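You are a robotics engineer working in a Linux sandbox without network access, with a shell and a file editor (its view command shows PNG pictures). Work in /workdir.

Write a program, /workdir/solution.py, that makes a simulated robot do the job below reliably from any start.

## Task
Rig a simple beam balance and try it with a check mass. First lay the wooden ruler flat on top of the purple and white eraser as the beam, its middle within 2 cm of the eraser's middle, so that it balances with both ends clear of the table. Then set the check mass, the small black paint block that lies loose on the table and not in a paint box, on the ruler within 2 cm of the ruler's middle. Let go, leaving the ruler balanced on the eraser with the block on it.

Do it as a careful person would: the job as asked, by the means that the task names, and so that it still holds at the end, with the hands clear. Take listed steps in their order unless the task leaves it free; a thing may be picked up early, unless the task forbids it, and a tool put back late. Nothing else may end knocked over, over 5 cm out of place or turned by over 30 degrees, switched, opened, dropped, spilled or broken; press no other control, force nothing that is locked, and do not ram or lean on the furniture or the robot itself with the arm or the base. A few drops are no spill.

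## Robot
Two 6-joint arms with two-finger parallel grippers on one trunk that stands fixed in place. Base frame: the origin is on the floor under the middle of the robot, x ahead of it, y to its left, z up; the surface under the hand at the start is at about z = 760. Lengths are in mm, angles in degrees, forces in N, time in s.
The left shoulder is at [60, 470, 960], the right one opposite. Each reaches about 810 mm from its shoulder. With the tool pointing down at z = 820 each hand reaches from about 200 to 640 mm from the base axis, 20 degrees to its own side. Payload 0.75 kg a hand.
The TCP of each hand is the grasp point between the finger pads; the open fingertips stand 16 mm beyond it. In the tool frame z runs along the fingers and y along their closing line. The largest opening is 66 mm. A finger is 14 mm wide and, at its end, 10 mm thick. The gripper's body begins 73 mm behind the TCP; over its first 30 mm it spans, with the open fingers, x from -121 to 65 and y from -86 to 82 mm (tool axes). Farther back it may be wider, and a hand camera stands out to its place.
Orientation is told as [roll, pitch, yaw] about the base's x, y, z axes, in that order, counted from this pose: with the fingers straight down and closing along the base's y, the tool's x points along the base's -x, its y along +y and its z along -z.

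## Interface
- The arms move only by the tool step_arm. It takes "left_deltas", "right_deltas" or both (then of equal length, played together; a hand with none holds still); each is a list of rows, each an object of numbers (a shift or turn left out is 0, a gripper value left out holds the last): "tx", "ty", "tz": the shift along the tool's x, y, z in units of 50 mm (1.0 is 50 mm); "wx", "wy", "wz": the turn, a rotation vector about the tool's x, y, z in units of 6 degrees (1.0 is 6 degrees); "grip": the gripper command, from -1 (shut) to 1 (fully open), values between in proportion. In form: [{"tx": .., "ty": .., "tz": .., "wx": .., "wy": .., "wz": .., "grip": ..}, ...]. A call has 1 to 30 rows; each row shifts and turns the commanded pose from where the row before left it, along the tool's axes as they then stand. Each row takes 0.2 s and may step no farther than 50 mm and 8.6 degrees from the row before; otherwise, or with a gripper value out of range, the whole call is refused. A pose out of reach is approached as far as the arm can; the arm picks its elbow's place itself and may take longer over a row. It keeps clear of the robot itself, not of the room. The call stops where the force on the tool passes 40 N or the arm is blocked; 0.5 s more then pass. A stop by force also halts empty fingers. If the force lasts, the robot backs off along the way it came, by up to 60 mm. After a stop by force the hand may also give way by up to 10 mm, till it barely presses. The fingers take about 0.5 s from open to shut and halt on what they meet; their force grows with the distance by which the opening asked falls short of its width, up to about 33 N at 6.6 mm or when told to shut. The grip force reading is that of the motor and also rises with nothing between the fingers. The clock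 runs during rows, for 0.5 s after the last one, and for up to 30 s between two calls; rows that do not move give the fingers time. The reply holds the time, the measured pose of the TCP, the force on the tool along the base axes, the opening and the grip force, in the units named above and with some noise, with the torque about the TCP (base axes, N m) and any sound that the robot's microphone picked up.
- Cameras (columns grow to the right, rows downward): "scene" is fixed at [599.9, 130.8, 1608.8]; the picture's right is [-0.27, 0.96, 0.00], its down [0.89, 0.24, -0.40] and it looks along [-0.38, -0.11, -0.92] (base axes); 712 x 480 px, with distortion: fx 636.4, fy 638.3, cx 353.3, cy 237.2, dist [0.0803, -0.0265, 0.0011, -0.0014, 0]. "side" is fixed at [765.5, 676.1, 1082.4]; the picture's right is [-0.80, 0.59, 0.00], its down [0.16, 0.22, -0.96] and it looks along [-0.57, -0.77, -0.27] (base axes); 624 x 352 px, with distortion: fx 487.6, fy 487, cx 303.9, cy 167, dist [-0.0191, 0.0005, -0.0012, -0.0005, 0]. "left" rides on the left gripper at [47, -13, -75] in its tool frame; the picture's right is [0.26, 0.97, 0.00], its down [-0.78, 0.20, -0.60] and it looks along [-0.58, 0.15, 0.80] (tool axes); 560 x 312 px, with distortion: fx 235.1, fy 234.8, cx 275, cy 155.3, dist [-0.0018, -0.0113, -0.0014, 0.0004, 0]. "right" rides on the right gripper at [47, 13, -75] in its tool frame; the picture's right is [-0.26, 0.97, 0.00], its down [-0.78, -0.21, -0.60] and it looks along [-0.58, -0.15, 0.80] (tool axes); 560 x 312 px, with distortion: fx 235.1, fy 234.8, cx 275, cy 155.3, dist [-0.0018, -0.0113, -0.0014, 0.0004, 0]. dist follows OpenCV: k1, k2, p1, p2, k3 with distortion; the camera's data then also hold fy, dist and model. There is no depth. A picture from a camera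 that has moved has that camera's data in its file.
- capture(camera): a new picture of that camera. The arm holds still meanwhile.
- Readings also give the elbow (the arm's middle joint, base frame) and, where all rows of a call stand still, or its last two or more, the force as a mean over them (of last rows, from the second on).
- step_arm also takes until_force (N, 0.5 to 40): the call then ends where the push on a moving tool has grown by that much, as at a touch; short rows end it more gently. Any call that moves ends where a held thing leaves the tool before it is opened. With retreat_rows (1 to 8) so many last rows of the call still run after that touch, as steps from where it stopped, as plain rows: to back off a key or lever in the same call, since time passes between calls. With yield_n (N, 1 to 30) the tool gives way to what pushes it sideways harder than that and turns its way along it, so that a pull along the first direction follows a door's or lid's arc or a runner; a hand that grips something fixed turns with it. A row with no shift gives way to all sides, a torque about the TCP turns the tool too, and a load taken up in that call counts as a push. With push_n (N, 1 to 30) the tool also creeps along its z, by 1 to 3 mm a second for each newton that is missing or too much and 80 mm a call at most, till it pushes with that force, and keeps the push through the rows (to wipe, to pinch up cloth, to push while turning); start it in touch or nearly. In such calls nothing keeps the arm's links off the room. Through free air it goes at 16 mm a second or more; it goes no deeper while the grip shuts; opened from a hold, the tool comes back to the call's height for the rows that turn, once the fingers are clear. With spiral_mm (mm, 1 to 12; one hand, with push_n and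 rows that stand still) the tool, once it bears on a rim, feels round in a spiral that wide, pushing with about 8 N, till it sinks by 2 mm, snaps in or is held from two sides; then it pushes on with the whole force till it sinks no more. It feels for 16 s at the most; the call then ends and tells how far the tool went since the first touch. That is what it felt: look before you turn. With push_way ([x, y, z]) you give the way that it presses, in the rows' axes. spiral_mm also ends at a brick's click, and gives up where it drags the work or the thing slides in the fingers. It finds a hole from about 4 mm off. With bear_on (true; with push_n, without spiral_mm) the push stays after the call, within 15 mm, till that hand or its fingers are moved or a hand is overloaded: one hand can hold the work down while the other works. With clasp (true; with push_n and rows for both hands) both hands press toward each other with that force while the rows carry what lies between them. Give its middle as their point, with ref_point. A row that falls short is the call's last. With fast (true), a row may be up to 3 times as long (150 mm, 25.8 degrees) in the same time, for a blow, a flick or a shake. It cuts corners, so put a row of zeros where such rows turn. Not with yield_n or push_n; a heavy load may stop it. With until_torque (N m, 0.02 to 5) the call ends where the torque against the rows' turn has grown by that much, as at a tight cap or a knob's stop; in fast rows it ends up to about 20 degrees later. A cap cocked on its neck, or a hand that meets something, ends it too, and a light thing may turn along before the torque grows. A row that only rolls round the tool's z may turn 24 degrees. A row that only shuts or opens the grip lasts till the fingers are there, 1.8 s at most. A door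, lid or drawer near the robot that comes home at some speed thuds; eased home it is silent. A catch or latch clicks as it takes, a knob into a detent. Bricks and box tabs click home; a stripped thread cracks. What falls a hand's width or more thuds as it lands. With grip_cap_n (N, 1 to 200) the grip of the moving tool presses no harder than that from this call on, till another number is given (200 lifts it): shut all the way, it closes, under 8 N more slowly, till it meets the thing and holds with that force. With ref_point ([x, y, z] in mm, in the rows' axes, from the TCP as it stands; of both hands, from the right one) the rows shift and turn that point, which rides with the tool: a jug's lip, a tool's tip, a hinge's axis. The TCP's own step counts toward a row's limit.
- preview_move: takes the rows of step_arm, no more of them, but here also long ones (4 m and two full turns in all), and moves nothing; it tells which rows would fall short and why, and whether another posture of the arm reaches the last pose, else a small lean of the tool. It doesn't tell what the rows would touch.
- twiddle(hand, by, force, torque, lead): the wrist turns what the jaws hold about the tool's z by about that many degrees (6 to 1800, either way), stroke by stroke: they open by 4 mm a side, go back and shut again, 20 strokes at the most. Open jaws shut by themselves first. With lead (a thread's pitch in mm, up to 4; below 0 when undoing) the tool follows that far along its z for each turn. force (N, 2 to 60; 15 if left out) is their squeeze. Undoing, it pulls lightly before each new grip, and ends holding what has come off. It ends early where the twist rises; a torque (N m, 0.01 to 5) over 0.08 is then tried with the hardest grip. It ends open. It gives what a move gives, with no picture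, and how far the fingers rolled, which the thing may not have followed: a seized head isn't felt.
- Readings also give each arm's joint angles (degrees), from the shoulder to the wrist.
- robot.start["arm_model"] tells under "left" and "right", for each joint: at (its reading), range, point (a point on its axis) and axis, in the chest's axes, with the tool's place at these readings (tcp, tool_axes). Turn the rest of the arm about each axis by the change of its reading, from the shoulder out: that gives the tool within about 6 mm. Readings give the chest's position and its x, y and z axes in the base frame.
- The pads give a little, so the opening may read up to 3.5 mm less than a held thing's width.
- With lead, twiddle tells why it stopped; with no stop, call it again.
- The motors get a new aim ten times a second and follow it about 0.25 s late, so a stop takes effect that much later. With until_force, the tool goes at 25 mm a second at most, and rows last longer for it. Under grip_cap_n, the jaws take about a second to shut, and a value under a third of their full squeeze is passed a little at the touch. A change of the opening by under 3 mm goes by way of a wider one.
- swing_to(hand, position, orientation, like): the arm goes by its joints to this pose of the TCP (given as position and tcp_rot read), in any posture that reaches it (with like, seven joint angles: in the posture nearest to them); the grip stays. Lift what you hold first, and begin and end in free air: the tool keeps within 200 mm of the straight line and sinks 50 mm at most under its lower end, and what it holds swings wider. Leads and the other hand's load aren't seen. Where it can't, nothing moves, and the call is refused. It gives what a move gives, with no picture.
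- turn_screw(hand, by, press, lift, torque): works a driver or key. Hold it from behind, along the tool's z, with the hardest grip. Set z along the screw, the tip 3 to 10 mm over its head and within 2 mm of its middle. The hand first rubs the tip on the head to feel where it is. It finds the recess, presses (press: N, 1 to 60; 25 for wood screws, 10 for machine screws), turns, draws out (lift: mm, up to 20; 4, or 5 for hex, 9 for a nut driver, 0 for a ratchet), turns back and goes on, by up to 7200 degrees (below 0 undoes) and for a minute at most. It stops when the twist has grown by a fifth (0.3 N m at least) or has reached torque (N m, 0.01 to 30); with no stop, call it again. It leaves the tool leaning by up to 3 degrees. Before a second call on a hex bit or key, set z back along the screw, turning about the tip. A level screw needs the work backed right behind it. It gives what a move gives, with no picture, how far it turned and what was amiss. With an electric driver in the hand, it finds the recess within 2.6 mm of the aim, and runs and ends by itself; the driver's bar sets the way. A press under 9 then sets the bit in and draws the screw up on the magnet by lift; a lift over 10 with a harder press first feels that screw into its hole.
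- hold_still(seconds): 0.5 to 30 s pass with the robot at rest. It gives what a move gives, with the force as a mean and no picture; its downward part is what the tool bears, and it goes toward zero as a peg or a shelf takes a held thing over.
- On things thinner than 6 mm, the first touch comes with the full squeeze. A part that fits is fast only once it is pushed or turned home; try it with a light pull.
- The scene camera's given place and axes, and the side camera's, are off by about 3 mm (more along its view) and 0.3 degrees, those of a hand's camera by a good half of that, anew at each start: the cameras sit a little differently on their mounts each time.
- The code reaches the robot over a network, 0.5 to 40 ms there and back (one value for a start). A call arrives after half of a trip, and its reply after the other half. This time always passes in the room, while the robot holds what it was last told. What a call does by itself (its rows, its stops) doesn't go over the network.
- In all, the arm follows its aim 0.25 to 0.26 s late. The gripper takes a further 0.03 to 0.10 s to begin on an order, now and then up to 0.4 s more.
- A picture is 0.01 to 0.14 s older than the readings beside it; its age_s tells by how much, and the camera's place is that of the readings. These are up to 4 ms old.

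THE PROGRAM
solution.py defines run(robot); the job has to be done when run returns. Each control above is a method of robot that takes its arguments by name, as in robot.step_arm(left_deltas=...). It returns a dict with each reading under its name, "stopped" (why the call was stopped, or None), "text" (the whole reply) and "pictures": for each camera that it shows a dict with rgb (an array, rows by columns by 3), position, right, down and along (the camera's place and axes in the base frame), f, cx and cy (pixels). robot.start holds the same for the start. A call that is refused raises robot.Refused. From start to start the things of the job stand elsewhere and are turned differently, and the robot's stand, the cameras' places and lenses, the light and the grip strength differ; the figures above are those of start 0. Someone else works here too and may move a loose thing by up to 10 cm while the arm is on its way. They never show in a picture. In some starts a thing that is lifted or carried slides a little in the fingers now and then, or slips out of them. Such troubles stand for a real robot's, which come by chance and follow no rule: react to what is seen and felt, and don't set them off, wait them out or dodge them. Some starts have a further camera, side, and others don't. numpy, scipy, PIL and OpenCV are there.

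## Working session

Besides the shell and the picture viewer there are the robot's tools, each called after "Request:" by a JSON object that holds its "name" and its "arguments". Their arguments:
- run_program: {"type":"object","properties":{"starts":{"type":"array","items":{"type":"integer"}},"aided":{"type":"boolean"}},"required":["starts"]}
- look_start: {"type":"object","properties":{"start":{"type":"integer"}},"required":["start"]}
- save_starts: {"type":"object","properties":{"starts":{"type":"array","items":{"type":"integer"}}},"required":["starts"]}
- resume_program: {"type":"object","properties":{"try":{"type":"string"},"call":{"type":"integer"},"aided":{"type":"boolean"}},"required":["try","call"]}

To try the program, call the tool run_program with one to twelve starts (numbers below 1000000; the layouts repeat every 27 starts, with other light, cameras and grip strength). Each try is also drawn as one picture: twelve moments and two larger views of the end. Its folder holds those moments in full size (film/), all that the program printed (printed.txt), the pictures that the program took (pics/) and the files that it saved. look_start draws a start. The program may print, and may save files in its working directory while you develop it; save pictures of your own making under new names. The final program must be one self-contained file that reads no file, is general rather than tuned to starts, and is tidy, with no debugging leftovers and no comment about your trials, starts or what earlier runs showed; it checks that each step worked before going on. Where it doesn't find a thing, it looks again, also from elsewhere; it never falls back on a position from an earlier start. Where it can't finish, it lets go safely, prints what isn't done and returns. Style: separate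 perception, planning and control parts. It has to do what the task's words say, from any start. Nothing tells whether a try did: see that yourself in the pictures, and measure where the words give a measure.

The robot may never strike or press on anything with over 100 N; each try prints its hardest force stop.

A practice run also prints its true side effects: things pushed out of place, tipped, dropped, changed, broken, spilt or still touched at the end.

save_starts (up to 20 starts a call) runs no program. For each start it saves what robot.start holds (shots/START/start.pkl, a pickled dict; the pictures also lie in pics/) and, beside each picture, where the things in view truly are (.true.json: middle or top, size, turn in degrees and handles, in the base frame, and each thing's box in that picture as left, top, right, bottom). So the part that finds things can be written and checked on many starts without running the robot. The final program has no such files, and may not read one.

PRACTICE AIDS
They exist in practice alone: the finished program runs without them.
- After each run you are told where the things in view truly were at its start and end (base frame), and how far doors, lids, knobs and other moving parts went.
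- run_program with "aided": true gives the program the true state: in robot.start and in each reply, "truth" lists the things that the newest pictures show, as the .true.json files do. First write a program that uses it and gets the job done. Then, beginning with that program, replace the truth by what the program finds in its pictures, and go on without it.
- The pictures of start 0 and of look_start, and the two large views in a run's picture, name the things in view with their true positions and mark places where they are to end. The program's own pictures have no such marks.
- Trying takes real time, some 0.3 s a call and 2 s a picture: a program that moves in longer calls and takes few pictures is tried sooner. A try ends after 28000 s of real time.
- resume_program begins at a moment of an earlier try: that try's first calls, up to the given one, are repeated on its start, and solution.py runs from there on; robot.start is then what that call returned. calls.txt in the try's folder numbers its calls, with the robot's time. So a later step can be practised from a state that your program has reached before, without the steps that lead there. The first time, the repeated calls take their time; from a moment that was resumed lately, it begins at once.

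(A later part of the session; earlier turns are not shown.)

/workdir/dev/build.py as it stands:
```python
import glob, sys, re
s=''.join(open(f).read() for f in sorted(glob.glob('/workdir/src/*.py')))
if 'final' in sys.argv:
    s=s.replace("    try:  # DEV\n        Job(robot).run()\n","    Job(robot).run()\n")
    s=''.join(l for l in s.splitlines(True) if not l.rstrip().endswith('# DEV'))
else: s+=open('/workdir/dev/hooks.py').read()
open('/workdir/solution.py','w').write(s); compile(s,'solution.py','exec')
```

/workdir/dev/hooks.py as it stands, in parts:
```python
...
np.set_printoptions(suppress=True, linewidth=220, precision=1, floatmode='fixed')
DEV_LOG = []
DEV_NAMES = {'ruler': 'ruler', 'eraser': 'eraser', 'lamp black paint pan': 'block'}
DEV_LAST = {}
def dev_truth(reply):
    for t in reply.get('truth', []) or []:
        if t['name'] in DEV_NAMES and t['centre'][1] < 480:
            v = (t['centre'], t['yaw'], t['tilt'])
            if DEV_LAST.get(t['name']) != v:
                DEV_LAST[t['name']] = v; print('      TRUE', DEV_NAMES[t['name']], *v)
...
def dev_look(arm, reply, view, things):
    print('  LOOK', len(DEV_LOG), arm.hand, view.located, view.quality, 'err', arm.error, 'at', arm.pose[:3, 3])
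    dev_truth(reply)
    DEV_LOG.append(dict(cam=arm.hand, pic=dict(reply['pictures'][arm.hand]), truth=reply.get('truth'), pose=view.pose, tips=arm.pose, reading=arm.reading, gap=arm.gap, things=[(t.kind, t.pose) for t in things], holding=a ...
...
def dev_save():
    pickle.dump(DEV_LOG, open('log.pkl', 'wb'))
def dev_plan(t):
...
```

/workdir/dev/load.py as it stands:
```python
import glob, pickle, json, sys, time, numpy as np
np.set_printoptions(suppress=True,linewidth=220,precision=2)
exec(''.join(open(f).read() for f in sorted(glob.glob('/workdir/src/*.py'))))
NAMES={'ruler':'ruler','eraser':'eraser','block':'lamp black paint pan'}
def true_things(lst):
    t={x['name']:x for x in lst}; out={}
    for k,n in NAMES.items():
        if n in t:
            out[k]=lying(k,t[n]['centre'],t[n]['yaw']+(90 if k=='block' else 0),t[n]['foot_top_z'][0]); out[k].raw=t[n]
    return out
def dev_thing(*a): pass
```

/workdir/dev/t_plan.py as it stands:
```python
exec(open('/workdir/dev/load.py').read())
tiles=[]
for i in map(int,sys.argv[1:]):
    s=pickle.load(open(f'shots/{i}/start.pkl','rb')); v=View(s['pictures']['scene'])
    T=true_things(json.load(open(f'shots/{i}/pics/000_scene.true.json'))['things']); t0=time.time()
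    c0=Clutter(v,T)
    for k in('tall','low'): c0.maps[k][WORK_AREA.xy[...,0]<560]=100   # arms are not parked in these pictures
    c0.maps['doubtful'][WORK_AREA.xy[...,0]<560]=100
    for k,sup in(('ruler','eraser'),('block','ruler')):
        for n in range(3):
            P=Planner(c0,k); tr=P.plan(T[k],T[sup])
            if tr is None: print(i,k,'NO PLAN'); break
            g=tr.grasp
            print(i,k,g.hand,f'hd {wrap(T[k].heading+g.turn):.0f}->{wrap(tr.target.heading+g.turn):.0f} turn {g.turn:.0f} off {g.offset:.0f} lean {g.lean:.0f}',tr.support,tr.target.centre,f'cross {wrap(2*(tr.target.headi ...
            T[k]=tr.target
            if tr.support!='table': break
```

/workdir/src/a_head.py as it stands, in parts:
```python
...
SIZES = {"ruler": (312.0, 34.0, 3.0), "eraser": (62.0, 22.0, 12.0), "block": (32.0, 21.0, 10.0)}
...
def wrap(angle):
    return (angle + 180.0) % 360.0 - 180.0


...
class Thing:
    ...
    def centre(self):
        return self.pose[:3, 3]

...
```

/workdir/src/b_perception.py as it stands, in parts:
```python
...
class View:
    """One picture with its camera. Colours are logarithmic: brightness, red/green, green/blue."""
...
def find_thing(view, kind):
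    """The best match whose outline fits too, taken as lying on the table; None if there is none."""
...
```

```bash
cd /workdir && cat > dev/t_find.py <<'EOF'
exec(open('/workdir/dev/load.py').read())
last={}
def dev_thing(tag,t,sh,sc): last['v']=(sh[0],sc)
for i in map(int,sys.argv[1:]):
    s=pickle.load(open(f'shots/{i}/start.pkl','rb')); v=View(s['pictures']['scene'])
    T=true_things(json.load(open(f'shots/{i}/pics/000_scene.true.json'))['things']); o=f'{i:3d} '; t0=time.time()
    for k in SIZES:
        last.clear(); g=find_thing(v,k)
        if g is None: o+=f'{k} NONE {last} | '; continue
        if k not in T: o+=f'{k} FALSE {last} | '; continue
        d=g.centre[:2]-T[k].centre[:2]
        o+=f"{k} {last['v'][1]:.2f} {last['v'][0]:.2f} d {d[0]:5.1f} {d[1]:5.1f} {wrap(2*(g.heading-T[k].heading))/2:5.1f}{'!!!' if np.linalg.norm(d)>20 else ''}| "
    print(o,round(time.time()-t0,1))
EOF
nproc; seq 0 39 | xargs -n 10 -P 4 python3 dev/t_find.py | sort -n; python3 dev/t_plan.py $(seq 0 26)
```

```text
2
  0 ruler 0.72 1.00 d  -0.6   4.8   0.6| eraser 0.85 1.00 d  -0.5   5.1   0.1| block 1.00 0.85 d   0.6   4.7  -0.4|  10.2
  1 ruler 0.85 1.00 d   1.2   4.0   0.5| eraser 0.87 0.88 d   0.9   4.4  -3.2| block 1.00 1.00 d   1.1   3.2   0.1|  11.7
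  2 ruler 0.63 0.65 d -21.6 -101.2  -0.2!!!| eraser 0.84 1.00 d   2.2   4.8   0.4| block 0.98 1.00 d   1.0   5.2  -0.7|  8.9
  3 ruler 1.00 1.00 d   1.1   4.5   0.2| eraser 0.88 1.00 d   1.9   4.5  -0.1| block 0.89 1.00 d   0.6   4.4   1.9|  9.8
  4 ruler 0.97 0.97 d   8.1  -0.0   0.1| eraser 0.82 1.00 d   9.7  -0.4  -0.7| block 0.98 1.00 d   7.3  -2.3   1.1|  11.0
  5 ruler 1.00 0.99 d   3.3   5.6   0.1| eraser 0.86 0.98 d   5.1   6.2  -0.1| block 0.99 0.98 d   3.2   5.0   1.3|  11.8
  6 ruler 1.00 1.00 d  -2.5   1.5  -0.3| eraser 0.86 1.00 d  -1.6   0.9   1.9| block 0.98 1.00 d  -3.7   1.4  -0.4|  8.1
  7 ruler 1.00 1.00 d  -3.4  -0.6  -0.1| eraser 0.88 0.98 d  -2.1   0.4  -2.8| block 1.00 1.00 d  -3.2   1.6  -1.1|  7.8
  8 ruler 1.00 0.98 d  -9.9   4.0  -0.3| eraser 0.87 0.94 d  -8.2   4.2  -2.0| block 0.96 0.96 d -10.3   3.4   1.1|  9.5
  9 ruler 1.00 1.00 d   1.2  -1.4   0.3| eraser 0.85 1.00 d   2.0  -2.2   0.4| block 1.00 1.00 d   1.7  -2.3  -0.3|  8.6
 10 ruler 0.81 0.99 d  -5.7   4.9   0.1| eraser 0.86 1.00 d  -5.0   5.5  -0.0| block 0.96 1.00 d  -4.2   4.6  -1.2|  10.8
 11 ruler 1.00 1.00 d  -3.3  -2.7   0.2| eraser 0.85 0.91 d  -3.0  -3.0  -1.5| block 0.87 1.00 d  -3.5  -1.5   0.8|  11.7
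 12 ruler 0.74 1.00 d  -7.0   8.4  -0.4| eraser 0.83 0.98 d  -7.3   8.9   0.3| block 0.94 1.00 d  -7.0   6.3   0.5|  10.8
 13 ruler 0.67 0.99 d   6.2   3.3   0.2| eraser 0.87 1.00 d   7.6   3.0   0.1| block 0.99 0.98 d   8.2   0.9   2.5|  5.1
 14 ruler 0.79 1.00 d  -4.1  -2.1   0.1| eraser 0.83 1.00 d  -4.9  -2.2  -0.0| block 1.00 0.85 d  -4.9  -1.6   0.4|  9.2
 15 ruler 0.95 0.99 d  -2.7   9.1   0.2| eraser 0.83 1.00 d  -2.4   8.1  -1.0| block 0.98 1.00 d  -4.2  10.0  -1.0|  9.5
 16 ruler 1.00 1.00 d   0.9   3.1  -0.4| eraser 0.83 1.00 d   1.1   2.8   0.1| block 0.97 1.00 d   0.1   2.5  -2.8|  11.1
 17 ruler 1.00 1.00 d  -2.7   2.2   0.0| eraser 0.85 1.00 d  -2.2   2.4  -1.1| block 0.90 1.00 d  -4.3   1.6  -0.4|  11.1
 18 ruler 0.70 1.00 d  -2.2   6.0  -0.5| eraser 0.81 1.00 d  -1.1   7.5  -0.2| block 1.00 0.96 d  -1.3   4.8   2.2|  10.7
 19 ruler 1.00 0.98 d   9.5  -1.9   0.3| eraser 0.84 1.00 d  12.7  -2.5   1.1| block 1.00 1.00 d  10.3  -6.1   0.6|  8.8
 20 ruler 0.74 1.00 d   5.8  -5.2  -0.8| eraser 0.83 1.00 d   6.8  -5.3   0.3| block 0.98 0.93 d   3.9  -6.4  -1.0|  9.4
 21 ruler 0.99 1.00 d  -0.9   4.8  -0.1| eraser 0.84 1.00 d  -0.3   4.5  -0.3| block 0.97 1.00 d  -2.3   6.5   2.2|  6.5
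 22 ruler 0.93 1.00 d  -1.8   2.5  -0.7| eraser 0.81 1.00 d  -0.1   2.6  -0.9| block 0.82 1.00 d  -3.7   2.8  -0.1|  8.7
 23 ruler 1.00 1.00 d  -3.8   1.0   0.5| eraser 0.85 0.78 d  -1.7   3.2   6.0| block 0.90 1.00 d  -3.2  -0.3   0.7|  8.7
 24 ruler 1.00 1.00 d  -0.5   5.1   0.1| eraser 0.85 1.00 d  -0.4   5.7   0.0| block 0.97 0.98 d   0.3   4.0  -1.5|  10.9
 25 ruler 1.00 1.00 d   1.6  -0.3  -0.0| eraser 0.85 1.00 d   2.8  -0.1   0.0| block 1.00 1.00 d   3.0  -0.3   0.2|  7.1
 26 ruler 0.64 1.00 d   8.0  -1.3   0.3| eraser 0.91 1.00 d   9.0  -1.0  -0.6| block NONE {'v': (np.float64(0.3958333333333333), 0.6948584914207458)} |  12.9
 27 ruler 0.68 1.00 d   3.5  26.0   0.4!!!| eraser 0.86 1.00 d   5.3   6.4  -0.3| block 1.00 0.88 d   6.5   3.9  -0.9|  11.1
 28 ruler 0.85 1.00 d   0.7   5.5   0.5| eraser 0.86 1.00 d   0.8   6.5  -0.4| block 0.99 1.00 d   0.6   4.9  -0.2|  11.0
 29 ruler 0.63 0.91 d -24.6 -106.9  -0.3!!!| eraser 0.88 1.00 d  -0.4  -1.2   0.6| block 0.99 0.93 d  -0.3  -2.7  -0.2|  9.0
 30 ruler 1.00 1.00 d  -5.7  -1.4   0.3| eraser 0.82 1.00 d  -5.5  -1.1   0.1| block 0.84 1.00 d  -7.8  -0.5   0.1|  10.3
 31 ruler 0.72 0.99 d  -0.7  -4.2  -0.3| eraser 0.85 1.00 d  -0.6  -5.9   0.1| block 0.89 0.83 d  -2.4  -6.6  -0.5|  7.0
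 32 ruler 1.00 0.99 d   4.0  -0.8  -0.1| eraser 0.83 1.00 d   6.4  -2.6   0.3| block 0.99 1.00 d   3.0  -3.4  -0.2|  8.1
 33 ruler 1.00 1.00 d   4.9  -4.0  -0.3| eraser 0.88 1.00 d   6.2  -3.4   0.3| block 1.00 0.94 d   5.4  -5.2  -0.8|  10.7
 34 ruler 1.00 1.00 d  -0.1   2.7   0.1| eraser 0.86 1.00 d   1.2   2.2  -0.9| block 0.99 0.98 d   0.8   2.5  -0.1|  10.0
 35 ruler 0.98 0.96 d   7.3  -7.2  -0.4| eraser 0.84 1.00 d   9.8  -9.5   1.3| block 0.96 1.00 d   8.8  -9.9   0.0|  11.6
 36 ruler 1.00 1.00 d   2.8  -4.3   0.6| eraser 0.87 1.00 d   5.0  -4.1   1.1| block 1.00 1.00 d   5.0  -4.4  -1.6|  9.1
 37 ruler 0.99 0.99 d  -6.4   1.1  -0.2| eraser 0.87 1.00 d  -6.3   1.9  -0.5| block 0.97 1.00 d  -7.0   0.5   0.4|  9.1
 38 ruler 1.00 1.00 d  -3.8  -4.5  -0.6| eraser 0.87 1.00 d  -2.0  -4.6  -0.5| block 0.83 1.00 d  -3.8  -5.3   1.6|  11.0
 39 ruler 0.72 1.00 d   3.4 -13.6  -0.3| eraser 0.87 0.98 d   3.3 -12.9  -0.8| block 1.00 1.00 d   3.0 -11.9   1.8|  10.7
0 ruler left hd -87->-64 turn 180 off 10 lean 4 eraser [475.   76.  773.5] cross -5 cost 1.3 3.2
0 block right hd -1->0 turn 0 off 0 lean 0 table [350.   0. 765.] cross 64 cost 8.8 4.5
0 block left hd 0->-54 turn 0 off 0 lean 5 ruler [475.  76. 780.] cross 10 cost 0.5 5.8
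1 ruler right hd -6->33 turn 180 off 20 lean 8 eraser [431.   17.  773.5] cross 50 cost 4.9 3.7
1 block right hd 26->38 turn 180 off 0 lean 15 ruler [431.  17. 780.] cross 5 cost 2.4 4.7
2 ruler left hd 78->-4 turn 180 off 10 lean 0 eraser [478.   99.  773.5] cross 0 cost 0.9 3.4
2 block right hd -11->-30 turn 0 off 0 lean 0 table [350. -15. 765.] cross -26 cost 8.2 4.4
2 block left hd -30->-9 turn 0 off 0 lean 5 ruler [478.  99. 780.] cross -5 cost 0.2 5.3
3 ruler left hd 73->1 turn 0 off 10 lean 4 eraser [438.   16.  773.5] cross 0 cost 3.1 3.8
3 block right hd 20->66 turn 270 off 0 lean 15 ruler [438.  16. 780.] cross -25 cost 3.4 5.1
4 ruler left hd -71->-73 turn 180 off 20 lean 4 eraser [467.   38.  773.5] cross 65 cost 3.6 3.3
4 block right hd -22->37 turn 270 off 0 lean 25 ruler [467.  38. 780.] cross 20 cost 4.5 4.3
5 ruler left hd 85->64 turn 0 off 0 lean 0 eraser [466.   97.  773.5] cross 25 cost 0.7 4.1
5 block left hd -53->-31 turn 90 off 0 lean 20 ruler [466.  97. 780.] cross -5 cost 3.5 5.4
6 ruler left hd -99->-54 turn 180 off 10 lean 4 eraser [358.  -22.  773.5] cross 5 cost 1.9 2.7
6 block right hd -32->31 turn 270 off 0 lean 0 ruler [358. -22. 780.] cross -5 cost 0.6 3.8
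7 ruler left hd 85->66 turn 180 off -10 lean 0 eraser [479.   88.  773.5] cross 25 cost 1.5 4.5
7 block right hd -79->-75 turn 0 off 0 lean 0 table [341.   0. 765.] cross 39 cost 8.7 5.7
7 block left hd 15->-19 turn 90 off 0 lean 5 ruler [479.  88. 780.] cross 5 cost 0.5 6.8
8 ruler left hd -80->-36 turn 0 off 10 lean 4 eraser [468.   63.  773.5] cross 40 cost 2.3 3.1
8 block right hd 59->54 turn 270 off 0 lean 25 ruler [468.  63. 780.] cross 0 cost 6.0 4.1
9 ruler left hd 102->60 turn 180 off 0 lean 0 table [327.   15.  761.5] cross -61 cost 10.4 4.3
9 ruler right hd 60->-29 turn 180 off 0 lean 0 eraser [ 385.  -113.   773.5] cross 30 cost 1.5 8.1
9 block right hd 8->-24 turn 0 off 0 lean 0 ruler [ 385. -113.  780.] cross 5 cost 0.1 9.3
10 ruler left hd -16->-69 turn 0 off 0 lean 0 eraser [288.  111.  773.5] cross -70 cost 2.0 4.7
10 block right hd 16->76 turn 0 off 0 lean 20 ruler [288. 111. 780.] cross -35 cost 3.0 6.3
11 ruler left hd 93->51 turn 180 off 0 lean 0 eraser [385.  122.  773.5] cross 5 cost 0.8 3.4
11 block right hd 78->75 turn 180 off 0 lean 5 table [380.   0. 765.] cross 24 cost 9.4 4.8
11 block left hd 75->51 turn 180 off 0 lean -5 ruler [385. 122. 780.] cross 0 cost 0.4 6.2
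12 ruler left hd 74->80 turn 0 off 0 lean 0 eraser [451.  146.  773.5] cross -25 cost 0.5 6.2
12 block right hd 82->75 turn 270 off 0 lean 5 table [350.  15. 765.] cross 85 cost 9.1 7.3
12 block left hd -15->70 turn 180 off 0 lean 0 ruler [451. 146. 780.] cross -10 cost 0.6 8.3
13 ruler left hd 19->59 turn 180 off -10 lean 0 eraser [312.  -34.  773.5] cross -55 cost 2.3 4.3
13 block right hd -43->49 turn 0 off 0 lean 0 ruler [312. -34. 780.] cross -10 cost 0.6 5.7
14 ruler left hd 71->-42 turn 0 off 20 lean 4 eraser [496.   67.  773.5] cross 10 cost 2.7 4.4
14 block right hd -81->-60 turn 180 off 0 lean 0 table [350. -30. 765.] cross -18 cost 8.8 5.7
14 block left hd -60->-42 turn 180 off 0 lean 10 ruler [496.  67. 780.] cross 0 cost 0.7 7.0
15 ruler left hd -80->-83 turn 180 off 0 lean 0 eraser [366.  139.  773.5] cross 40 cost 1.2 2.8
15 block left hd -84->-3 turn 270 off 0 lean 25 ruler [366. 139. 780.] cross -10 cost 5.0 3.7
16 ruler right hd -82->-29 turn 180 off -20 lean 0 eraser [380.  -88.  773.5] cross -40 cost 4.7 4.3
16 block right hd -85->-34 turn 180 off 0 lean 0 ruler [380. -88. 780.] cross -5 cost 0.4 5.5
17 ruler right hd -96->-60 turn 180 off -10 lean 0 eraser [444.  -80.  773.5] cross 25 cost 1.7 4.8
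17 block right hd -57->-60 turn 0 off 0 lean 0 ruler [444. -80. 780.] cross 0 cost 0.0 5.8
18 ruler left hd -81->-77 turn 0 off 0 lean 0 eraser [351.  124.  773.5] cross 10 cost 0.3 4.9
18 block right hd 83->73 turn 180 off 0 lean 25 ruler [351. 124. 780.] cross -30 cost 5.3 6.1
19 ruler left hd -84->-69 turn 0 off 0 lean 0 eraser [440.   86.  773.5] cross 0 cost 0.2 4.8
19 block right hd 87->51 turn 270 off 0 lean 25 ruler [440.  86. 780.] cross 30 cost 7.3 6.6
20 ruler left hd 89->51 turn 0 off 0 lean 0 eraser [487.  211.  773.5] cross 15 cost 0.7 4.9
20 block right hd 72->60 turn 0 off 0 lean 0 table [350.   0. 765.] cross 9 cost 8.1 6.0
20 block left hd 60->51 turn 0 off 0 lean 0 ruler [487. 211. 780.] cross 0 cost 0.1 7.2
21 ruler left hd 81->64 turn 180 off 0 lean 0 eraser [445.  162.  773.5] cross 0 cost 0.2 4.8
21 block right hd 41->30 turn 270 off 0 lean 0 table [350. -45. 765.] cross 56 cost 9.2 5.7
21 block left hd -60->-81 turn 180 off 0 lean 10 ruler [445. 162. 780.] cross 35 cost 1.4 6.6
22 ruler left hd 74->73 turn 180 off 0 lean 0 eraser [431.   89.  773.5] cross 0 cost 0.0 4.3
22 block right hd -59->58 turn 0 off 0 lean 25 ruler [431.  89. 780.] cross -15 cost 7.0 5.0
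23 ruler left hd -78->-35 turn 0 off 0 lean 0 eraser [396.  137.  773.5] cross -5 cost 0.2 4.3
23 block right hd -52->-45 turn 180 off 0 lean 0 table [350.   0. 765.] cross -10 cost 8.1 5.3
23 block left hd -45->-35 turn 180 off 0 lean 0 ruler [396. 137. 780.] cross 0 cost 0.1 6.3
24 ruler left hd -90->-35 turn 0 off 0 lean 0 eraser [377.  165.  773.5] cross -5 cost 0.7 4.7
24 block right hd 56->60 turn 90 off 0 lean 5 table [350.  15. 765.] cross 5 cost 8.6 5.7
24 block left hd -30->-35 turn 0 off 0 lean 0 ruler [377. 165. 780.] cross 0 cost 0.0 6.8
25 ruler left hd 89->72 turn 180 off 0 lean 0 eraser [425.  126.  773.5] cross -5 cost 0.4 3.4
25 block right hd -54->-60 turn 180 off 0 lean 0 table [350. -75. 765.] cross 48 cost 10.1 4.3
25 block left hd -60->-83 turn 180 off 0 lean 15 ruler [425. 126. 780.] cross 25 cost 2.2 5.3
26 ruler left hd 5->76 turn 180 off 0 lean 0 eraser [377.   95.  773.5] cross -15 cost 0.5 4.0
26 block right hd -73->61 turn 0 off 0 lean 25 ruler [377.  95. 780.] cross -15 cost 4.8 5.1
```

```bash
cd /workdir && python3 - <<'EOF'
p='dev/hooks.py'; s=open(p).read()
s=s.replace("if t['name'] in DEV_NAMES and t['centre'][1] < 480:","if t['name'] in DEV_NAMES and t['centre'][1] < 480 and t['centre'][0] < 640:")
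open(p,'w').write(s)
EOF
python3 dev/build.py
```

```text
(no output)
```

Request:
{"name": "run_program", "arguments": {"starts": [0,1,4,10], "aided": true}}

```text
start 0: the program ran to its end; ended at 467 s after 319 calls; force stops 0; side effects: none; picture: runs/006_start0/film.png
truly, at the start (base frame, mm): ruler middle [350.0, 174.0, 761.0], turned 93.0 degrees; eraser middle [475.0, 76.0, 766.0], turned -59.0 degrees; lamp black paint pan middle [457.0, -94.0, 765.0], turned -91.0 degrees; dryer heat switch middle [652.0, -95.0, 801.0], slid to 16.0 (shut 0.0, open 16.0); wide wash brush middle [600.0, 380.0, 765.0], turned 78.0 degrees; dryer speed switch middle [672.0, -99.0, 805.0], slid to -0.0 (shut 0.0, open 16.0); cool shot button middle [705.0, -89.0, 791.0], slid to -0.0 (shut 0.0, open 4.0)
truly, at the end (base frame, mm): ruler middle [476.0, 74.0, 773.0], turned 130.0 degrees; eraser middle [475.0, 76.0, 766.0], turned -60.0 degrees; lamp black paint pan middle [477.0, 76.0, 779.0], turned -134.0 degrees; wide wash brush middle [600.0, 380.0, 765.0], turned 78.0 degrees; dryer cord middle [642.0, -471.0, 766.0]
truly, parts that move: dryer heat switch slides from 0 (shut) to 16 (open) mm: 16 at the start, 16 to 16 on the way, 16 at the end; dryer speed switch slides from 0 (shut) to 16 (open) mm: -0 at the start, -0 to -0 on the way, -0 at the end; cool shot button slides from 0 (shut) to 4 (open) mm: -0 at the start, -0 to -0 on the way, -0 at the end; dryer filter lid turns from 0 (shut) to 110 (open) degrees: -0 at the start, -0 to -0 on the way, -0 at the end
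[476.4  80.7 777.5] [  0.7  -4.7 -44.0] F [-3.7, 2.9, 1.2] T [-0.06, -0.18, 0.02] gap 44.1 0.0  
   . l 432.6 n 2 [476.6  81.1 777.5] [  0.8  -4.7 -44.1] F [-6.7, 5.0, 0.8] T [0.12, 0.03, -0.03] gap 44.1 0.1  
   . l 433.5 n 2 [476.2  81.9 777.7] [  0.8  -4.5 -43.8] F [-0.7, 2.0, -3.5] T [-0.35, -0.3, 0.02] gap 44.1 0.1  
   . l 434.4 n 2 [475.8  81.7 777.8] [  0.7  -4.5 -43.7] F [12.8, -11.5, -3.6] T [0.06, -0.1, 0.0] gap 44.1 0.0  
   . l 435.3 n 2 [475.7  81.4 777.9] [  0.8  -4.5 -43.9] F [10.4, -8.6, -5.7] T [-0.33, -0.2, 0.08] gap 44.1 0.1  
   . l 436.2 n 2 [474.1  82.8 777.7] [  0.8  -3.8 -44.2] F [0.6, 0.3, -7.3] T [-0.17, -0.29, -0.01] gap 44.1 0.1  
   . l 437.1 n 2 [474.3  82.1 778.7] [  0.7  -4.0 -44.2] F [5.6, -5.6, -6.3] T [0.39, 0.3, 0.0] gap 44.1 0.1  
   . l 438.1 n 2 [477.0  79.8 782.5] [  0.7  -4.7 -43.9] F [6.2, -4.7, -7.7] T [0.22, 0.11, -0.04] gap 44.1 0.0  
   . l 439.8 n 6 [475.7  81.0 826.2] [  0.7  -4.8 -44.0] F [-0.6, 1.6, -9.4] T [-0.25, -0.38, -0.01] gap 44.1 0.1  
   . l 441.1 n 3 [476.3  80.5 828.1] [  0.7  -4.9 -44.0] F [2.9, -2.3, -8.0] T [-0.26, -0.16, 0.06] gap 65.8 0.0  
   . l 442.4 n 4 [477.1  80.1 890.7] [  0.7  -4.8 -44.1] F [-3.1, 2.3, -9.5] T [-0.4, -0.29, -0.05] gap 65.8 0.0  
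   . l 447.4 n 22 [ 301.1  512.2 1000.3] [-2.8 -1.2 -0.2] F [13.8, 2.7, 2.3] T [0.04, -0.48, 0.06] gap 65.8 0.0  
   . l 448.3 n 2 [ 299.0  511.2 1000.2] [-0.2 -0.3  0.1] F [10.1, 3.3, -0.1] T [0.0, -0.49, 0.0] gap 65.8 0.1  
  SCENE 54
   FIND ruler [475.6  76.6 761.5] hd 130.4 tilt 0.0 [0.74] 0.9
   FIND block [474.4  80.1 765.0] hd 135.3 tilt 0.0 [1.0] 0.87
   . l 456.9 n 23 [357.4  22.5 884.2] [ 0.5 -0.9 25.4] F [-15.9, 23.6, -4.0] T [-0.45, -0.2, 0.02] gap 65.8 0.0  
   . l 458.0 n 3 [358.4  17.5 845.3] [-0.3 -0.1 25.4] F [2.9, -5.5, 6.3] T [0.45, 0.21, 0.0] gap 65.8 0.0  
  LOOK 55 left True (np.float64(0.85), np.float64(0.03), 2) err [-3.2 -0.1 -0.8  0.5 -2.0 -2.5] at [357.7  14.9 844.8]
   INSPECT ruler [475.8  79.1 773.1] hd 130.5 tilt 0.7 [1.0, 1.0]
   INSPECT block [476.5  81.1 779.9] hd 136.0 tilt 2.7 [1.0, 0.75]
Done: the ruler is balanced 2 mm off the eraser's middle, with the block 2 mm off its own.
   . l 461.0 n 3 [354.6  21.5 862.7] [ 2.2  0.4 25.6] F [-2.6, 3.0, -9.1] T [-0.38, -0.3, 0.0] gap 65.8 0.1  
   . l 466.1 n 23 [297.8 509.1 993.9] [-3.2  0.3  0.2] F [1.4, -0.6, -10.1] T [0.21, -0.44, 0.07] gap 65.8 0.1  
   . l 467.0 n 2 [299.8 510.5 999.6] [-0.2 -0.1 -0.2] F [1.9, 2.2, -8.8] T [0.0, -0.48, -0.02] gap 65.8 0.1

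start 1: the program ran to its end; ended at 1417 s after 1087 calls; force stops 14, the hardest at 53 N; side effects: none; picture: runs/006_start1/film.png
truly, at the start (base frame, mm): ruler middle [363.0, -85.0, 761.0], turned 174.0 degrees; eraser middle [431.0, 17.0, 766.0], turned -17.0 degrees; lamp black paint pan middle [490.0, -192.0, 765.0], turned 116.0 degrees; dryer heat switch middle [652.0, -245.0, 801.0], slid to 16.0 (shut 0.0, open 16.0); dryer speed switch middle [672.0, -249.0, 805.0], slid to -0.0 (shut 0.0, open 16.0); dryer filter lid middle [725.0, -336.0, 807.0], turned to -0.0 degrees (shut 0.0, open 110.0); cool shot button middle [705.0, -239.0, 791.0], slid to -0.0 (shut 0.0, open 4.0); hair dryer middle [706.0, -205.0, 806.0], turned -114.0 degrees; dryer cord middle [642.0, -621.0, 766.0]; stiff bristle brush middle [780.0, -460.0, 765.0], turned -15.0 degrees; flat brush middle [790.0, -219.0, 764.0], turned 3.0 degrees; wide wash brush middle [600.0, 230.0, 765.0], turned 78.0 degrees; detail brush middle [863.0, -259.0, 763.0], turned 10.0 degrees; round brush middle [865.0, -250.0, 764.0], turned 8.0 degrees
truly, at the end (base frame, mm): ruler middle [435.0, 17.0, 773.0], turned 137.0 degrees; eraser middle [435.0, 15.0, 766.0], turned -18.0 degrees; lamp black paint pan middle [436.0, 17.0, 779.0], turned -136.0 degrees; pencil middle [600.0, 430.0, 764.0], turned -78.0 degrees; dryer cord middle [642.0, -621.0, 766.0]; pen middle [650.0, 420.0, 765.0], turned -85.0 degrees
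truly, parts that move: dryer heat switch slides from 0 (shut) to 16 (open) mm: 16 at the start, 16 to 16 on the way, 16 at the end; dryer speed switch slides from 0 (shut) to 16 (open) mm: -0 at the start, -0 to -0 on the way, -0 at the end; dryer filter lid turns from 0 (shut) to 110 (open) degrees: -0 at the start, -0 to -0 on the way, -0 at the end; cool shot button slides from 0 (shut) to 4 (open) mm: -0 at the start, -0 to -0 on the way, -0 at the end
4.2] F [-3.1, -6.7, -0.2] T [0.36, -0.13, 0.05] gap 38.6 0.0  
   . r 1382.9 n 4 [435.1  21.4 777.5] [  0.3 -14.9  44.0] F [1.8, 2.6, 2.2] T [-0.3, 0.25, -0.06] gap 54.7 0.1  
   . r 1383.9 n 2 [435.6  20.6 777.4] [  0.0 -14.8  44.0] F [6.1, 7.0, 0.1] T [-0.26, 0.28, -0.01] gap 54.7 0.0  
   . r 1384.8 n 2 [433.3  21.1 777.1] [  0.5 -14.5  44.3] F [-1.5, -4.1, -2.8] T [0.28, -0.27, 0.05] gap 54.7 0.1  
   . r 1385.7 n 2 [434.2  21.0 777.5] [  0.3 -14.6  44.0] F [0.9, 0.7, -4.1] T [0.3, -0.14, 0.05] gap 54.7 0.0  
   . r 1386.7 n 2 [434.6  21.5 778.8] [  0.3 -14.8  44.0] F [12.9, 19.8, -5.4] T [-0.33, 0.25, -0.04] gap 54.7 0.1  
   . r 1387.6 n 2 [434.7  21.5 779.0] [  0.3 -14.8  44.0] F [8.4, 13.4, -5.9] T [0.28, -0.19, -0.02] gap 54.7 0.0  
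   . r 1388.5 n 2 [434.5  20.7 781.8] [  0.3 -14.6  44.0] F [5.7, 8.1, -6.6] T [0.29, -0.25, 0.02] gap 54.7 0.1  
   . r 1390.2 n 6 [435.8  19.6 827.8] [  0.0 -14.7  44.0] F [7.9, 10.5, -5.7] T [0.0, -0.08, -0.01] gap 54.7 0.1  
   . r 1391.4 n 3 [436.3  20.9 829.9] [  0.1 -15.1  44.0] F [16.3, 23.2, -2.7] T [-0.36, 0.16, -0.02] gap 66.1 0.1  
   . r 1392.7 n 4 [435.0  19.0 886.4] [  0.1 -14.9  43.9] F [-1.1, -1.0, -8.4] T [0.23, -0.25, -0.02] gap 66.1 0.0  
   . r 1398.2 n 25 [ 298.2 -509.9  997.2] [ 2.9 -0.4 -0.1] F [1.7, 1.5, -8.3] T [-0.15, -0.35, -0.07] gap 66.1 0.1  
   . r 1399.2 n 2 [ 300.7 -510.8 1000.6] [-0.1 -0.2  0.1] F [0.2, -1.8, -9.7] T [0.01, -0.37, 0.02] gap 66.1 0.1  
  SCENE 189
   FIND ruler [440.8  23.4 761.5] hd 137.5 tilt 0.0 [0.73] 0.91
   FIND block [440.0  26.5 765.0] hd 134.0 tilt 0.0 [1.0] 0.98
   . r 1406.5 n 21 [357.1 -75.8 893.1] [-1.4  0.2 46.8] F [-6.1, -10.1, -0.4] T [-0.1, 0.17, -0.07] gap 66.1 0.1  
   . r 1407.8 n 4 [355.7 -69.1 843.6] [-0.0 -0.7 47.6] F [2.7, 3.1, 5.4] T [-0.35, 0.18, 0.01] gap 66.1 0.1  
  LOOK 190 right True (np.float64(0.9), np.float64(0.01), 2) err [ 3.7 -3.5 -1.9 -0.8  2.8 -1.9] at [353.7 -68.6 845.1]
   INSPECT ruler [436.2  20.2 773.6] hd 137.6 tilt 0.4 [0.99, 0.86]
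   INSPECT block [437.1  21.2 779.4] hd 135.1 tilt 2.2 [1.0, 1.0]
Done: the ruler is balanced 1 mm off the eraser's middle, with the block 1 mm off its own.
   . r 1411.3 n 3 [349.4 -74.7 867.8] [-0.6  2.0 47.7] F [-1.1, -1.6, -7.9] T [0.26, -0.3, 0.0] gap 66.1 0.0  
   . r 1416.0 n 21 [ 299.4 -507.7  996.0] [ 2.9 -0.0  0.2] F [-0.2, 1.3, -8.9] T [-0.22, -0.33, -0.04] gap 66.1 0.0  
   . r 1417.0 n 2 [ 300.2 -511.5  998.6] [ 0.1  0.2 -0.1] F [1.7, -2.2, -8.1] T [0.09, -0.04, 0.03] gap 66.1 0.2

start 4: the program ran to its end; ended at 235 s after 152 calls; force stops 0; side effects: none; picture: runs/006_start4/film.png
truly, at the start (base frame, mm): ruler middle [359.0, 145.0, 761.0], turned 109.0 degrees; eraser middle [467.0, 38.0, 766.0], turned -138.0 degrees; lamp black paint pan middle [367.0, -218.0, 765.0], turned -22.0 degrees; wide wash brush middle [650.0, 280.0, 765.0], turned 78.0 degrees; dryer heat switch middle [703.0, -195.0, 801.0], slid to 16.0 (shut 0.0, open 16.0)
truly, at the end (base frame, mm): ruler middle [469.0, 37.0, 773.0], turned 121.0 degrees; eraser middle [467.0, 38.0, 766.0], turned -138.0 degrees; lamp black paint pan middle [470.0, 40.0, 779.0], turned 40.0 degrees; pencil middle [650.0, 480.0, 764.0], turned -78.0 degrees
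truly, parts that move: dryer heat switch slides from 0 (shut) to 16 (open) mm: 16 at the start, 16 to 16 on the way, 16 at the end; dryer speed switch slides from 0 (shut) to 16 (open) mm: -0 at the start, -0 to -0 on the way, -0 at the end; cool shot button slides from 0 (shut) to 4 (open) mm: -0 at the start, -0 to -0 on the way, -0 at the end; dryer filter lid turns from 0 (shut) to 110 (open) degrees: -0 at the start, -0 to -0 on the way, -0 at the end
0] [  0.2 -25.4  39.8] F [7.0, 11.2, 1.3] T [-0.38, 0.18, -0.06] gap 54.0 0.0  
   . r 195.6 n 2 [477.1  36.7 778.6] [  0.2 -25.1  39.9] F [3.0, 4.1, -0.6] T [-0.3, 0.14, -0.06] gap 54.0 0.0  
   . r 196.5 n 2 [478.3  37.6 779.3] [  0.1 -25.5  40.0] F [10.3, 15.2, -1.5] T [-0.21, 0.24, -0.05] gap 54.0 0.1  
   . r 197.5 n 2 [478.3  37.5 779.3] [  0.1 -25.5  40.0] F [11.1, 14.5, -5.5] T [0.33, -0.19, 0.07] gap 54.0 0.0  
   . r 198.4 n 2 [476.7  35.0 778.3] [ -0.1 -24.6  39.5] F [5.1, 5.1, -6.6] T [0.22, -0.08, 0.06] gap 54.0 0.0  
   . r 199.3 n 2 [476.8  37.6 780.5] [  0.4 -25.3  39.8] F [15.8, 25.0, -5.9] T [-0.39, 0.22, -0.09] gap 54.0 0.0  
   . r 200.2 n 2 [476.9  35.9 780.5] [ -0.0 -25.0  40.0] F [2.4, 1.8, -7.6] T [0.34, -0.17, 0.1] gap 54.0 0.2  
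   . r 201.2 n 2 [477.5  37.6 784.3] [  0.3 -25.3  39.8] F [-1.4, -2.2, -8.1] T [0.27, -0.29, 0.01] gap 54.0 0.1  
   . r 202.9 n 6 [478.2  37.1 828.7] [  0.2 -25.5  39.7] F [-1.8, -0.9, -8.2] T [0.32, -0.27, 0.05] gap 54.0 0.0  
   . r 204.2 n 3 [479.1  37.5 832.8] [  0.1 -25.9  39.6] F [-1.1, -0.9, -6.3] T [0.29, -0.25, 0.1] gap 66.0 0.2  
   . r 205.5 n 4 [478.2  38.3 885.9] [  0.1 -25.5  39.5] F [-0.4, -1.1, -8.2] T [0.27, -0.29, 0.04] gap 66.0 0.0  
   . r 211.5 n 27 [ 300.0 -510.3  996.2] [ 3.1 -0.9  0.2] F [-0.8, 1.8, -9.2] T [0.02, -0.38, -0.07] gap 66.0 0.1  
   . r 212.4 n 2 [ 299.7 -511.4  999.3] [ 0.3 -0.0 -0.1] F [-0.5, -1.5, -9.0] T [0.02, -0.43, 0.04] gap 66.0 0.0  
  SCENE 23
   FIND ruler [481.0  40.9 761.5] hd 120.8 tilt 0.0 [0.71] 0.58
   FIND block [486.1  40.7 765.0] hd 128.8 tilt 0.0 [1.0] 0.89
   . r 222.3 n 23 [372.2 -31.2 889.2] [-1.6  0.2 30.4] F [-8.6, -11.4, -0.3] T [-0.06, 0.17, -0.06] gap 66.0 0.0  
   . r 223.6 n 4 [370.5 -23.3 844.9] [ 0.0 -0.6 30.9] F [3.3, 4.4, 5.0] T [-0.37, 0.13, -0.02] gap 66.0 0.0  
  LOOK 24 right True (np.float64(0.92), np.float64(0.01), 2) err [ 4.7 -1.8 -1.0  1.7  1.6 -2.3] at [367.0 -20.7 844.5]
   INSPECT ruler [476.2  36.4 774.1] hd 120.6 tilt 0.9 [0.89, 0.89]
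   INSPECT block [478.4  38.7 780.2] hd 129.4 tilt 1.1 [0.98, 0.87]
Done: the ruler is balanced 2 mm off the eraser's middle, with the block 3 mm off its own.
   . r 228.4 n 3 [365.1 -21.4 868.5] [-1.3  1.2 30.8] F [-4.5, -8.2, -6.8] T [0.33, -0.27, 0.0] gap 66.0 0.1  
   . r 233.6 n 23 [ 301.1 -512.1  995.6] [2.4 0.3 0.4] F [2.3, 0.9, -6.5] T [-0.09, -0.1, 0.05] gap 66.0 0.0  
   . r 234.5 n 2 [ 300.2 -511.4 1000.5] [ 0.3 -0.3 -0.2] F [3.2, -1.8, -6.7] T [0.0, -0.41, 0.02] gap 66.0 0.1

start 10: the program ran to its end; ended at 508 s after 367 calls; force stops 4, the hardest at 48 N; side effects: none; picture: runs/006_start10/film.png
truly, at the start (base frame, mm): ruler middle [371.0, 189.0, 761.0], turned -16.0 degrees; eraser middle [288.0, 111.0, 766.0], turned -179.0 degrees; lamp black paint pan middle [332.0, -171.0, 765.0], turned -74.0 degrees; wide wash brush middle [600.0, 330.0, 765.0], turned 78.0 degrees; white painting panel middle [725.0, 335.0, 765.0], turned -86.0 degrees; dryer heat switch middle [652.0, -145.0, 801.0], slid to 16.0 (shut 0.0, open 16.0); dryer speed switch middle [672.0, -149.0, 805.0], slid to -0.0 (shut 0.0, open 16.0)
truly, at the end (base frame, mm): ruler middle [282.0, 106.0, 773.0], turned -74.0 degrees; eraser middle [293.0, 110.0, 766.0], turned -178.0 degrees; lamp black paint pan middle [282.0, 105.0, 779.0], turned 11.0 degrees; pencil middle [600.0, 530.0, 764.0], turned -78.0 degrees; dryer cord middle [642.0, -521.0, 766.0]; wide wash brush middle [600.0, 330.0, 765.0], turned 78.0 degrees; pen middle [650.0, 520.0, 765.0], turned -85.0 degrees; eraser middle [600.0, 700.0, 766.0], turned -60.0 degrees
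truly, parts that move: dryer heat switch slides from 0 (shut) to 16 (open) mm: 16 at the start, 16 to 16 on the way, 16 at the end; dryer speed switch slides from 0 (shut) to 16 (open) mm: -0 at the start, -0 to -0 on the way, -0 at the end; cool shot button slides from 0 (shut) to 4 (open) mm: -0 at the start, -0 to -0 on the way, -0 at the end; dryer filter lid turns from 0 (shut) to 110 (open) degrees: -0 at the start, -0 to -0 on the way, -0 at the end
0.3, -0.03, -0.01] gap 30.5 32.7  
   touched [ 0.8 -1.5 -0.4]
   . l 471.5 n 2 [278.8 109.8 778.4] [-0.6 -0.4 11.2] F [5.9, -9.3, -1.9] T [0.07, 0.14, 0.08] gap 30.5 32.7  
      TRUE block [282.0, 105.0, 779.0] 11.0 0
   . l 473.0 n 4 [278.7 110.6 778.1] [-0.5 -0.5 11.2] F [5.9, -8.4, -2.2] T [0.0, 0.05, 0.03] gap 38.0 0.1  
   . l 474.5 n 4 [278.2 110.6 778.0] [-0.5 -0.6 11.2] F [4.1, -4.8, -1.8] T [-0.1, -0.02, 0.06] gap 54.4 0.2  
   . l 475.5 n 2 [278.0 110.3 778.0] [-0.5 -0.4 11.1] F [5.9, -10.2, -2.9] T [0.36, 0.2, -0.06] gap 54.4 0.1  
   . l 476.4 n 2 [278.4 110.7 778.1] [-0.5 -0.4 11.1] F [5.7, -10.1, -5.5] T [-0.24, -0.24, 0.03] gap 54.4 0.1  
   . l 477.3 n 2 [277.8 113.6 778.0] [ 0.3 -0.6 11.2] F [3.1, -5.5, -9.9] T [-0.39, -0.2, 0.07] gap 54.4 0.1  
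   . l 478.3 n 2 [278.5 112.2 782.2] [-0.2 -0.7 11.2] F [3.1, -4.2, -8.9] T [-0.19, -0.21, -0.12] gap 54.4 0.2  
   . l 480.0 n 6 [276.7 112.1 828.3] [-0.5 -0.6 11.3] F [0.6, 0.6, -9.2] T [-0.38, -0.21, -0.02] gap 54.4 0.2  
   . l 481.4 n 3 [276.9 110.7 830.7] [-0.7 -0.6 11.3] F [5.3, -9.6, -4.7] T [0.34, 0.17, -0.03] gap 66.3 0.0  
   . l 482.7 n 4 [276.5 109.9 886.1] [-0.7 -0.4 11.4] F [0.5, 1.0, -9.9] T [-0.4, -0.16, 0.04] gap 66.3 0.1  
   . l 487.0 n 19 [ 300.5  508.2 1001.0] [-2.4 -0.6  0.1] F [-6.9, -2.9, -6.9] T [-0.01, -0.39, 0.11] gap 66.3 0.1  
   . l 488.0 n 2 [ 300.1  511.2 1001.3] [-0.1 -0.3 -0.3] F [-7.5, -0.9, -5.4] T [-0.01, -0.23, -0.03] gap 66.3 0.0  
  SCENE 62
   FIND ruler [277.0 113.5 761.5] hd 105.9 tilt 0.0 [1.0] 0.75
   FIND block [277.8 113.2 765.0] hd 97.9 tilt 0.0 [0.98] 0.86
   . l 497.2 n 25 [247.1  -8.7 883.8] [ 0.2 -1.2 76.0] F [-8.6, 20.5, -2.0] T [-0.39, -0.27, -0.01] gap 66.3 0.0  
   . l 498.3 n 3 [246.2 -14.7 846.3] [-0.5  0.4 76.1] F [2.5, -3.8, 5.8] T [0.4, 0.09, -0.02] gap 66.3 0.0  
  LOOK 63 left True (np.float64(0.52), np.float64(0.05), 2) err [-2.2  4.4 -4.7  1.7 -3.4 -2.7] at [244.7 -13.0 846.2]
   INSPECT ruler [276.5 111.1 772.4] hd 106.0 tilt 1.2 [1.0, 0.99]
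   INSPECT block [276.8 110.1 779.3] hd 98.7 tilt 2.7 [0.98, 0.96]
Done: the ruler is balanced 9 mm off the eraser's middle, with the block 1 mm off its own.
   . l 501.8 n 3 [242.4  -7.8 861.6] [ 0.3 -2.0 77.1] F [-2.1, 0.5, -9.6] T [-0.38, -0.16, -0.01] gap 66.3 0.1  
   . l 507.4 n 25 [295.4 512.1 999.6] [-3.1 -0.6  0.1] F [-10.2, -3.9, -7.7] T [0.26, -0.37, 0.06] gap 66.3 0.0  
   . l 508.3 n 2 [299.0 509.3 999.9] [-0.2  0.1 -0.1] F [-11.2, -0.9, -6.1] T [-0.1, -0.02, 0.02] gap 66.3 0.2
```

```bash
cd /workdir && python3 - <<'EOF'
p='dev/hooks.py'; s=open(p).read()
s=s.replace("DEV_LOG = []","""DEV_LOG = []
DEV_LINES = []
import builtins
def print(*a):
    line = ' '.join(map(str, a)); DEV_LINES.append(line)
    if not line.startswith((' ', 'PLAN')): builtins.print(line[:150])""")
s=s.replace("    pickle.dump(DEV_LOG, open('log.pkl', 'wb'))","    pickle.dump(DEV_LOG, open('log.pkl', 'wb')); open('dev.txt', 'w').write('\\n'.join(DEV_LINES) + '\\n')")
s=s.replace("view.located, view.quality,","view.located, *view.quality,")
open(p,'w').write(s)
EOF
for s in 0 1 10; do echo == $s; grep -v '^ ' runs/006_start$s/printed.txt | cut -c1-220; done
```

```text
== 0
solution.py:545: RuntimeWarning: overflow encountered in multiply
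PLAN ruler left turn/offset/lean 180.0 0.0 4.0 -> eraser [474.4  81.1 773.5] 131
Looking again: the ruler is no longer where it was.
PLAN ruler left turn/offset/lean 180.0 0.0 4.0 -> eraser [474.4  81.2 773.5] 131
Looking again: the left hand has lost its load.
PLAN ruler left turn/offset/lean 180.0 0.0 0.0 -> table [350.0   0.0 761.5] 105
Looking again: the left hand has lost its load.
PLAN ruler left turn/offset/lean 180.0 0.0 4.0 -> eraser [474.5  81.2 773.5] 131
PLAN block right turn/offset/lean 0.0 0.0 0.0 -> table [350.0   0.0 765.0] 0
Looking again: the block is no longer where it was.
PLAN block right turn/offset/lean 0.0 0.0 0.0 -> table [350.0 -15.0 765.0] -15
PLAN block left turn/offset/lean 180.0 0.0 5.0 -> ruler [475.8  79.2 780.0] 135
Done: the ruler is balanced 2 mm off the eraser's middle, with the block 2 mm off its own.
== 1
PLAN ruler right turn/offset/lean 180.0 20.0 8.0 -> eraser [432.3  22.4 773.5] -116
PLAN ruler left turn/offset/lean 0.0 -30.0 -4.0 -> table [350.0 150.0 761.5] 75
Planning anew: the left hand was stopped: stopped in row 2 (left hand): the force on the tool passed its limit at 40 N (the readings are from after the stop); the commanded pose is now the measured one.
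PLAN ruler left turn/offset/lean 0.0 -30.0 -4.0 -> table [433.6  24.6 761.5] 64
Planning anew: the left hand was stopped: stopped in row 2 (left hand): the force on the tool passed its limit at 44 N (the readings are from after the stop); the commanded pose is now the measured one.
PLAN ruler left turn/offset/lean 0.0 -30.0 -4.0 -> table [433.6  24.6 761.5] 64
PLAN ruler left turn/offset/lean 0.0 -30.0 -4.0 -> table [350.0 150.0 761.5] 75
Planning anew: the left hand was stopped: stopped in row 2 (left hand): the force on the tool passed its limit at 40 N (the readings are from after the stop); the commanded pose is now the measured one.
PLAN ruler left turn/offset/lean 0.0 -30.0 -4.0 -> table [433.1  23.6 761.5] 64
PLAN ruler left turn/offset/lean 0.0 -30.0 -4.0 -> table [350.0 150.0 761.5] 75
Planning anew: the left hand was stopped: stopped in row 2 (left hand): the force on the tool passed its limit at 40 N (the readings are from after the stop); the commanded pose is now the measured one.
PLAN ruler left turn/offset/lean 0.0 -30.0 -4.0 -> table [438.2  19.6 761.5] 61
PLAN ruler left turn/offset/lean 0.0 -30.0 -4.0 -> table [350.0 150.0 761.5] 75
Planning anew: the left hand was stopped: stopped in row 2 (left hand): the force on the tool passed its limit at 51 N (the readings are from after the stop); the commanded pose is now the measured one.
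PLAN ruler left turn/offset/lean 0.0 -30.0 -4.0 -> table [440.6  17.6 761.5] 60
PLAN ruler right turn/offset/lean 0.0 40.0 4.0 -> table [350.0  60.0 761.5] 60
Planning anew: the right hand was stopped: stopped in row 2 (right hand): the force on the tool passed its limit at 40 N (the readings are from after the stop); the commanded pose is now the measured one.
PLAN ruler right turn/offset/lean 0.0 40.0 4.0 -> table [442.7  14.8 761.5] 57
Planning anew: the right hand was stopped: stopped in row 2 (right hand): the force on the tool passed its limit at 40 N (the readings are from after the stop); the commanded pose is now the measured one.
PLAN ruler right turn/offset/lean 0.0 40.0 4.0 -> table [442.7  14.8 761.5] 57
Planning anew: the right hand was stopped: stopped in row 2 (right hand): the force on the tool passed its limit at 40 N (the readings are from after the stop); the commanded pose is now the measured one.
PLAN ruler right turn/offset/lean 0.0 40.0 4.0 -> table [442.7  14.8 761.5] 57
Planning anew: the right hand was stopped: stopped in row 2 (right hand): the force on the tool passed its limit at 40 N (the readings are from after the stop); the commanded pose is now the measured one.
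PLAN ruler right turn/offset/lean 0.0 40.0 4.0 -> table [442.7  14.8 761.5] 57
Looking again: the ruler cannot be set down as planned.
PLAN ruler right turn/offset/lean 0.0 40.0 4.0 -> table [350.0  60.0 761.5] 60
Planning anew: the right hand was stopped: stopped in row 2 (right hand): the force on the tool passed its limit at 44 N (the readings are from after the stop); the commanded pose is now the measured one.
PLAN ruler right turn/offset/lean 0.0 40.0 4.0 -> table [445.8  14.7 761.5] 59
Planning anew: the right hand was stopped: stopped in row 2 (right hand): the force on the tool passed its limit at 40 N (the readings are from after the stop); the commanded pose is now the measured one.
PLAN ruler right turn/offset/lean 0.0 40.0 4.0 -> table [445.8  14.7 761.5] 59
Planning anew: the right hand was stopped: stopped in row 2 (right hand): the force on the tool passed its limit at 43 N (the readings are from after the stop); the commanded pose is now the measured one.
PLAN ruler right turn/offset/lean 0.0 40.0 4.0 -> table [445.8  14.7 761.5] 59
Planning anew: the right hand was stopped: stopped in row 2 (right hand): the force on the tool passed its limit at 40 N (the readings are from after the stop); the commanded pose is now the measured one.
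PLAN ruler right turn/offset/lean 0.0 40.0 4.0 -> table [445.8  14.7 761.5] 59
Looking again: the ruler cannot be set down as planned.
PLAN ruler right turn/offset/lean 0.0 40.0 4.0 -> table [350.0  60.0 761.5] 60
Planning anew: the right hand was stopped: stopped in row 2 (right hand): the force on the tool passed its limit at 53 N (the readings are from after the stop); the commanded pose is now the measured one.
PLAN ruler right turn/offset/lean 0.0 40.0 4.0 -> table [449.8  15.2 761.5] 60
PLAN ruler right turn/offset/lean 0.0 40.0 8.0 -> table [350.0  75.0 761.5] 75
PLAN ruler left turn/offset/lean 0.0 10.0 4.0 -> eraser [436.1  20.8 773.5] -43
Looking again: the left hand has lost its load.
PLAN ruler left turn/offset/lean 0.0 10.0 4.0 -> eraser [436.1  20.9 773.5] -43
Looking again: the left hand has lost its load.
PLAN ruler left turn/offset/lean 0.0 10.0 4.0 -> eraser [436.1  20.9 773.5] -42
PLAN block right turn/offset/lean 270.0 0.0 15.0 -> ruler [436.2  20.3 780.0] 133
Done: the ruler is balanced 1 mm off the eraser's middle, with the block 1 mm off its own.
== 10
PLAN ruler left turn/offset/lean 180.0 0.0 0.0 -> eraser [283.0 116.5 773.5] 106
PLAN block right turn/offset/lean 0.0 0.0 20.0 -> ruler [280.1 117.3 780.0] 76
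PLAN block left turn/offset/lean 270.0 0.0 0.0 -> table [415.0  60.0 765.0] 75
PLAN ruler left turn/offset/lean 180.0 30.0 0.0 -> table [445.0 150.0 761.5] 120
Planning anew: the left hand was stopped: stopped in row 2 (left hand): the force on the tool passed its limit at 40 N (the readings are from after the stop); the commanded pose is now the measured one.
PLAN ruler left turn/offset/lean 180.0 30.0 0.0 -> table [276.2 114.4 761.5] 106
Planning anew: the left hand was stopped: stopped in row 2 (left hand): the force on the tool passed its limit at 47 N (the readings are from after the stop); the commanded pose is now the measured one.
PLAN ruler left turn/offset/lean 180.0 30.0 0.0 -> table [276.2 114.4 761.5] 106
Planning anew: the left hand was stopped: stopped in row 2 (left hand): the force on the tool passed its limit at 48 N (the readings are from after the stop); the commanded pose is now the measured one.
PLAN ruler left turn/offset/lean 180.0 30.0 0.0 -> table [276.2 114.4 761.5] 106
Planning anew: the left hand was stopped: stopped in row 2 (left hand): the force on the tool passed its limit at 42 N (the readings are from after the stop); the commanded pose is now the measured one.
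PLAN ruler left turn/offset/lean 180.0 30.0 0.0 -> table [276.2 114.4 761.5] 106
Looking again: the ruler cannot be set down as planned.
PLAN block left turn/offset/lean 270.0 0.0 0.0 -> ruler [276.4 110.8 780.0] 101
Done: the ruler is balanced 9 mm off the eraser's middle, with the block 1 mm off its own.
```

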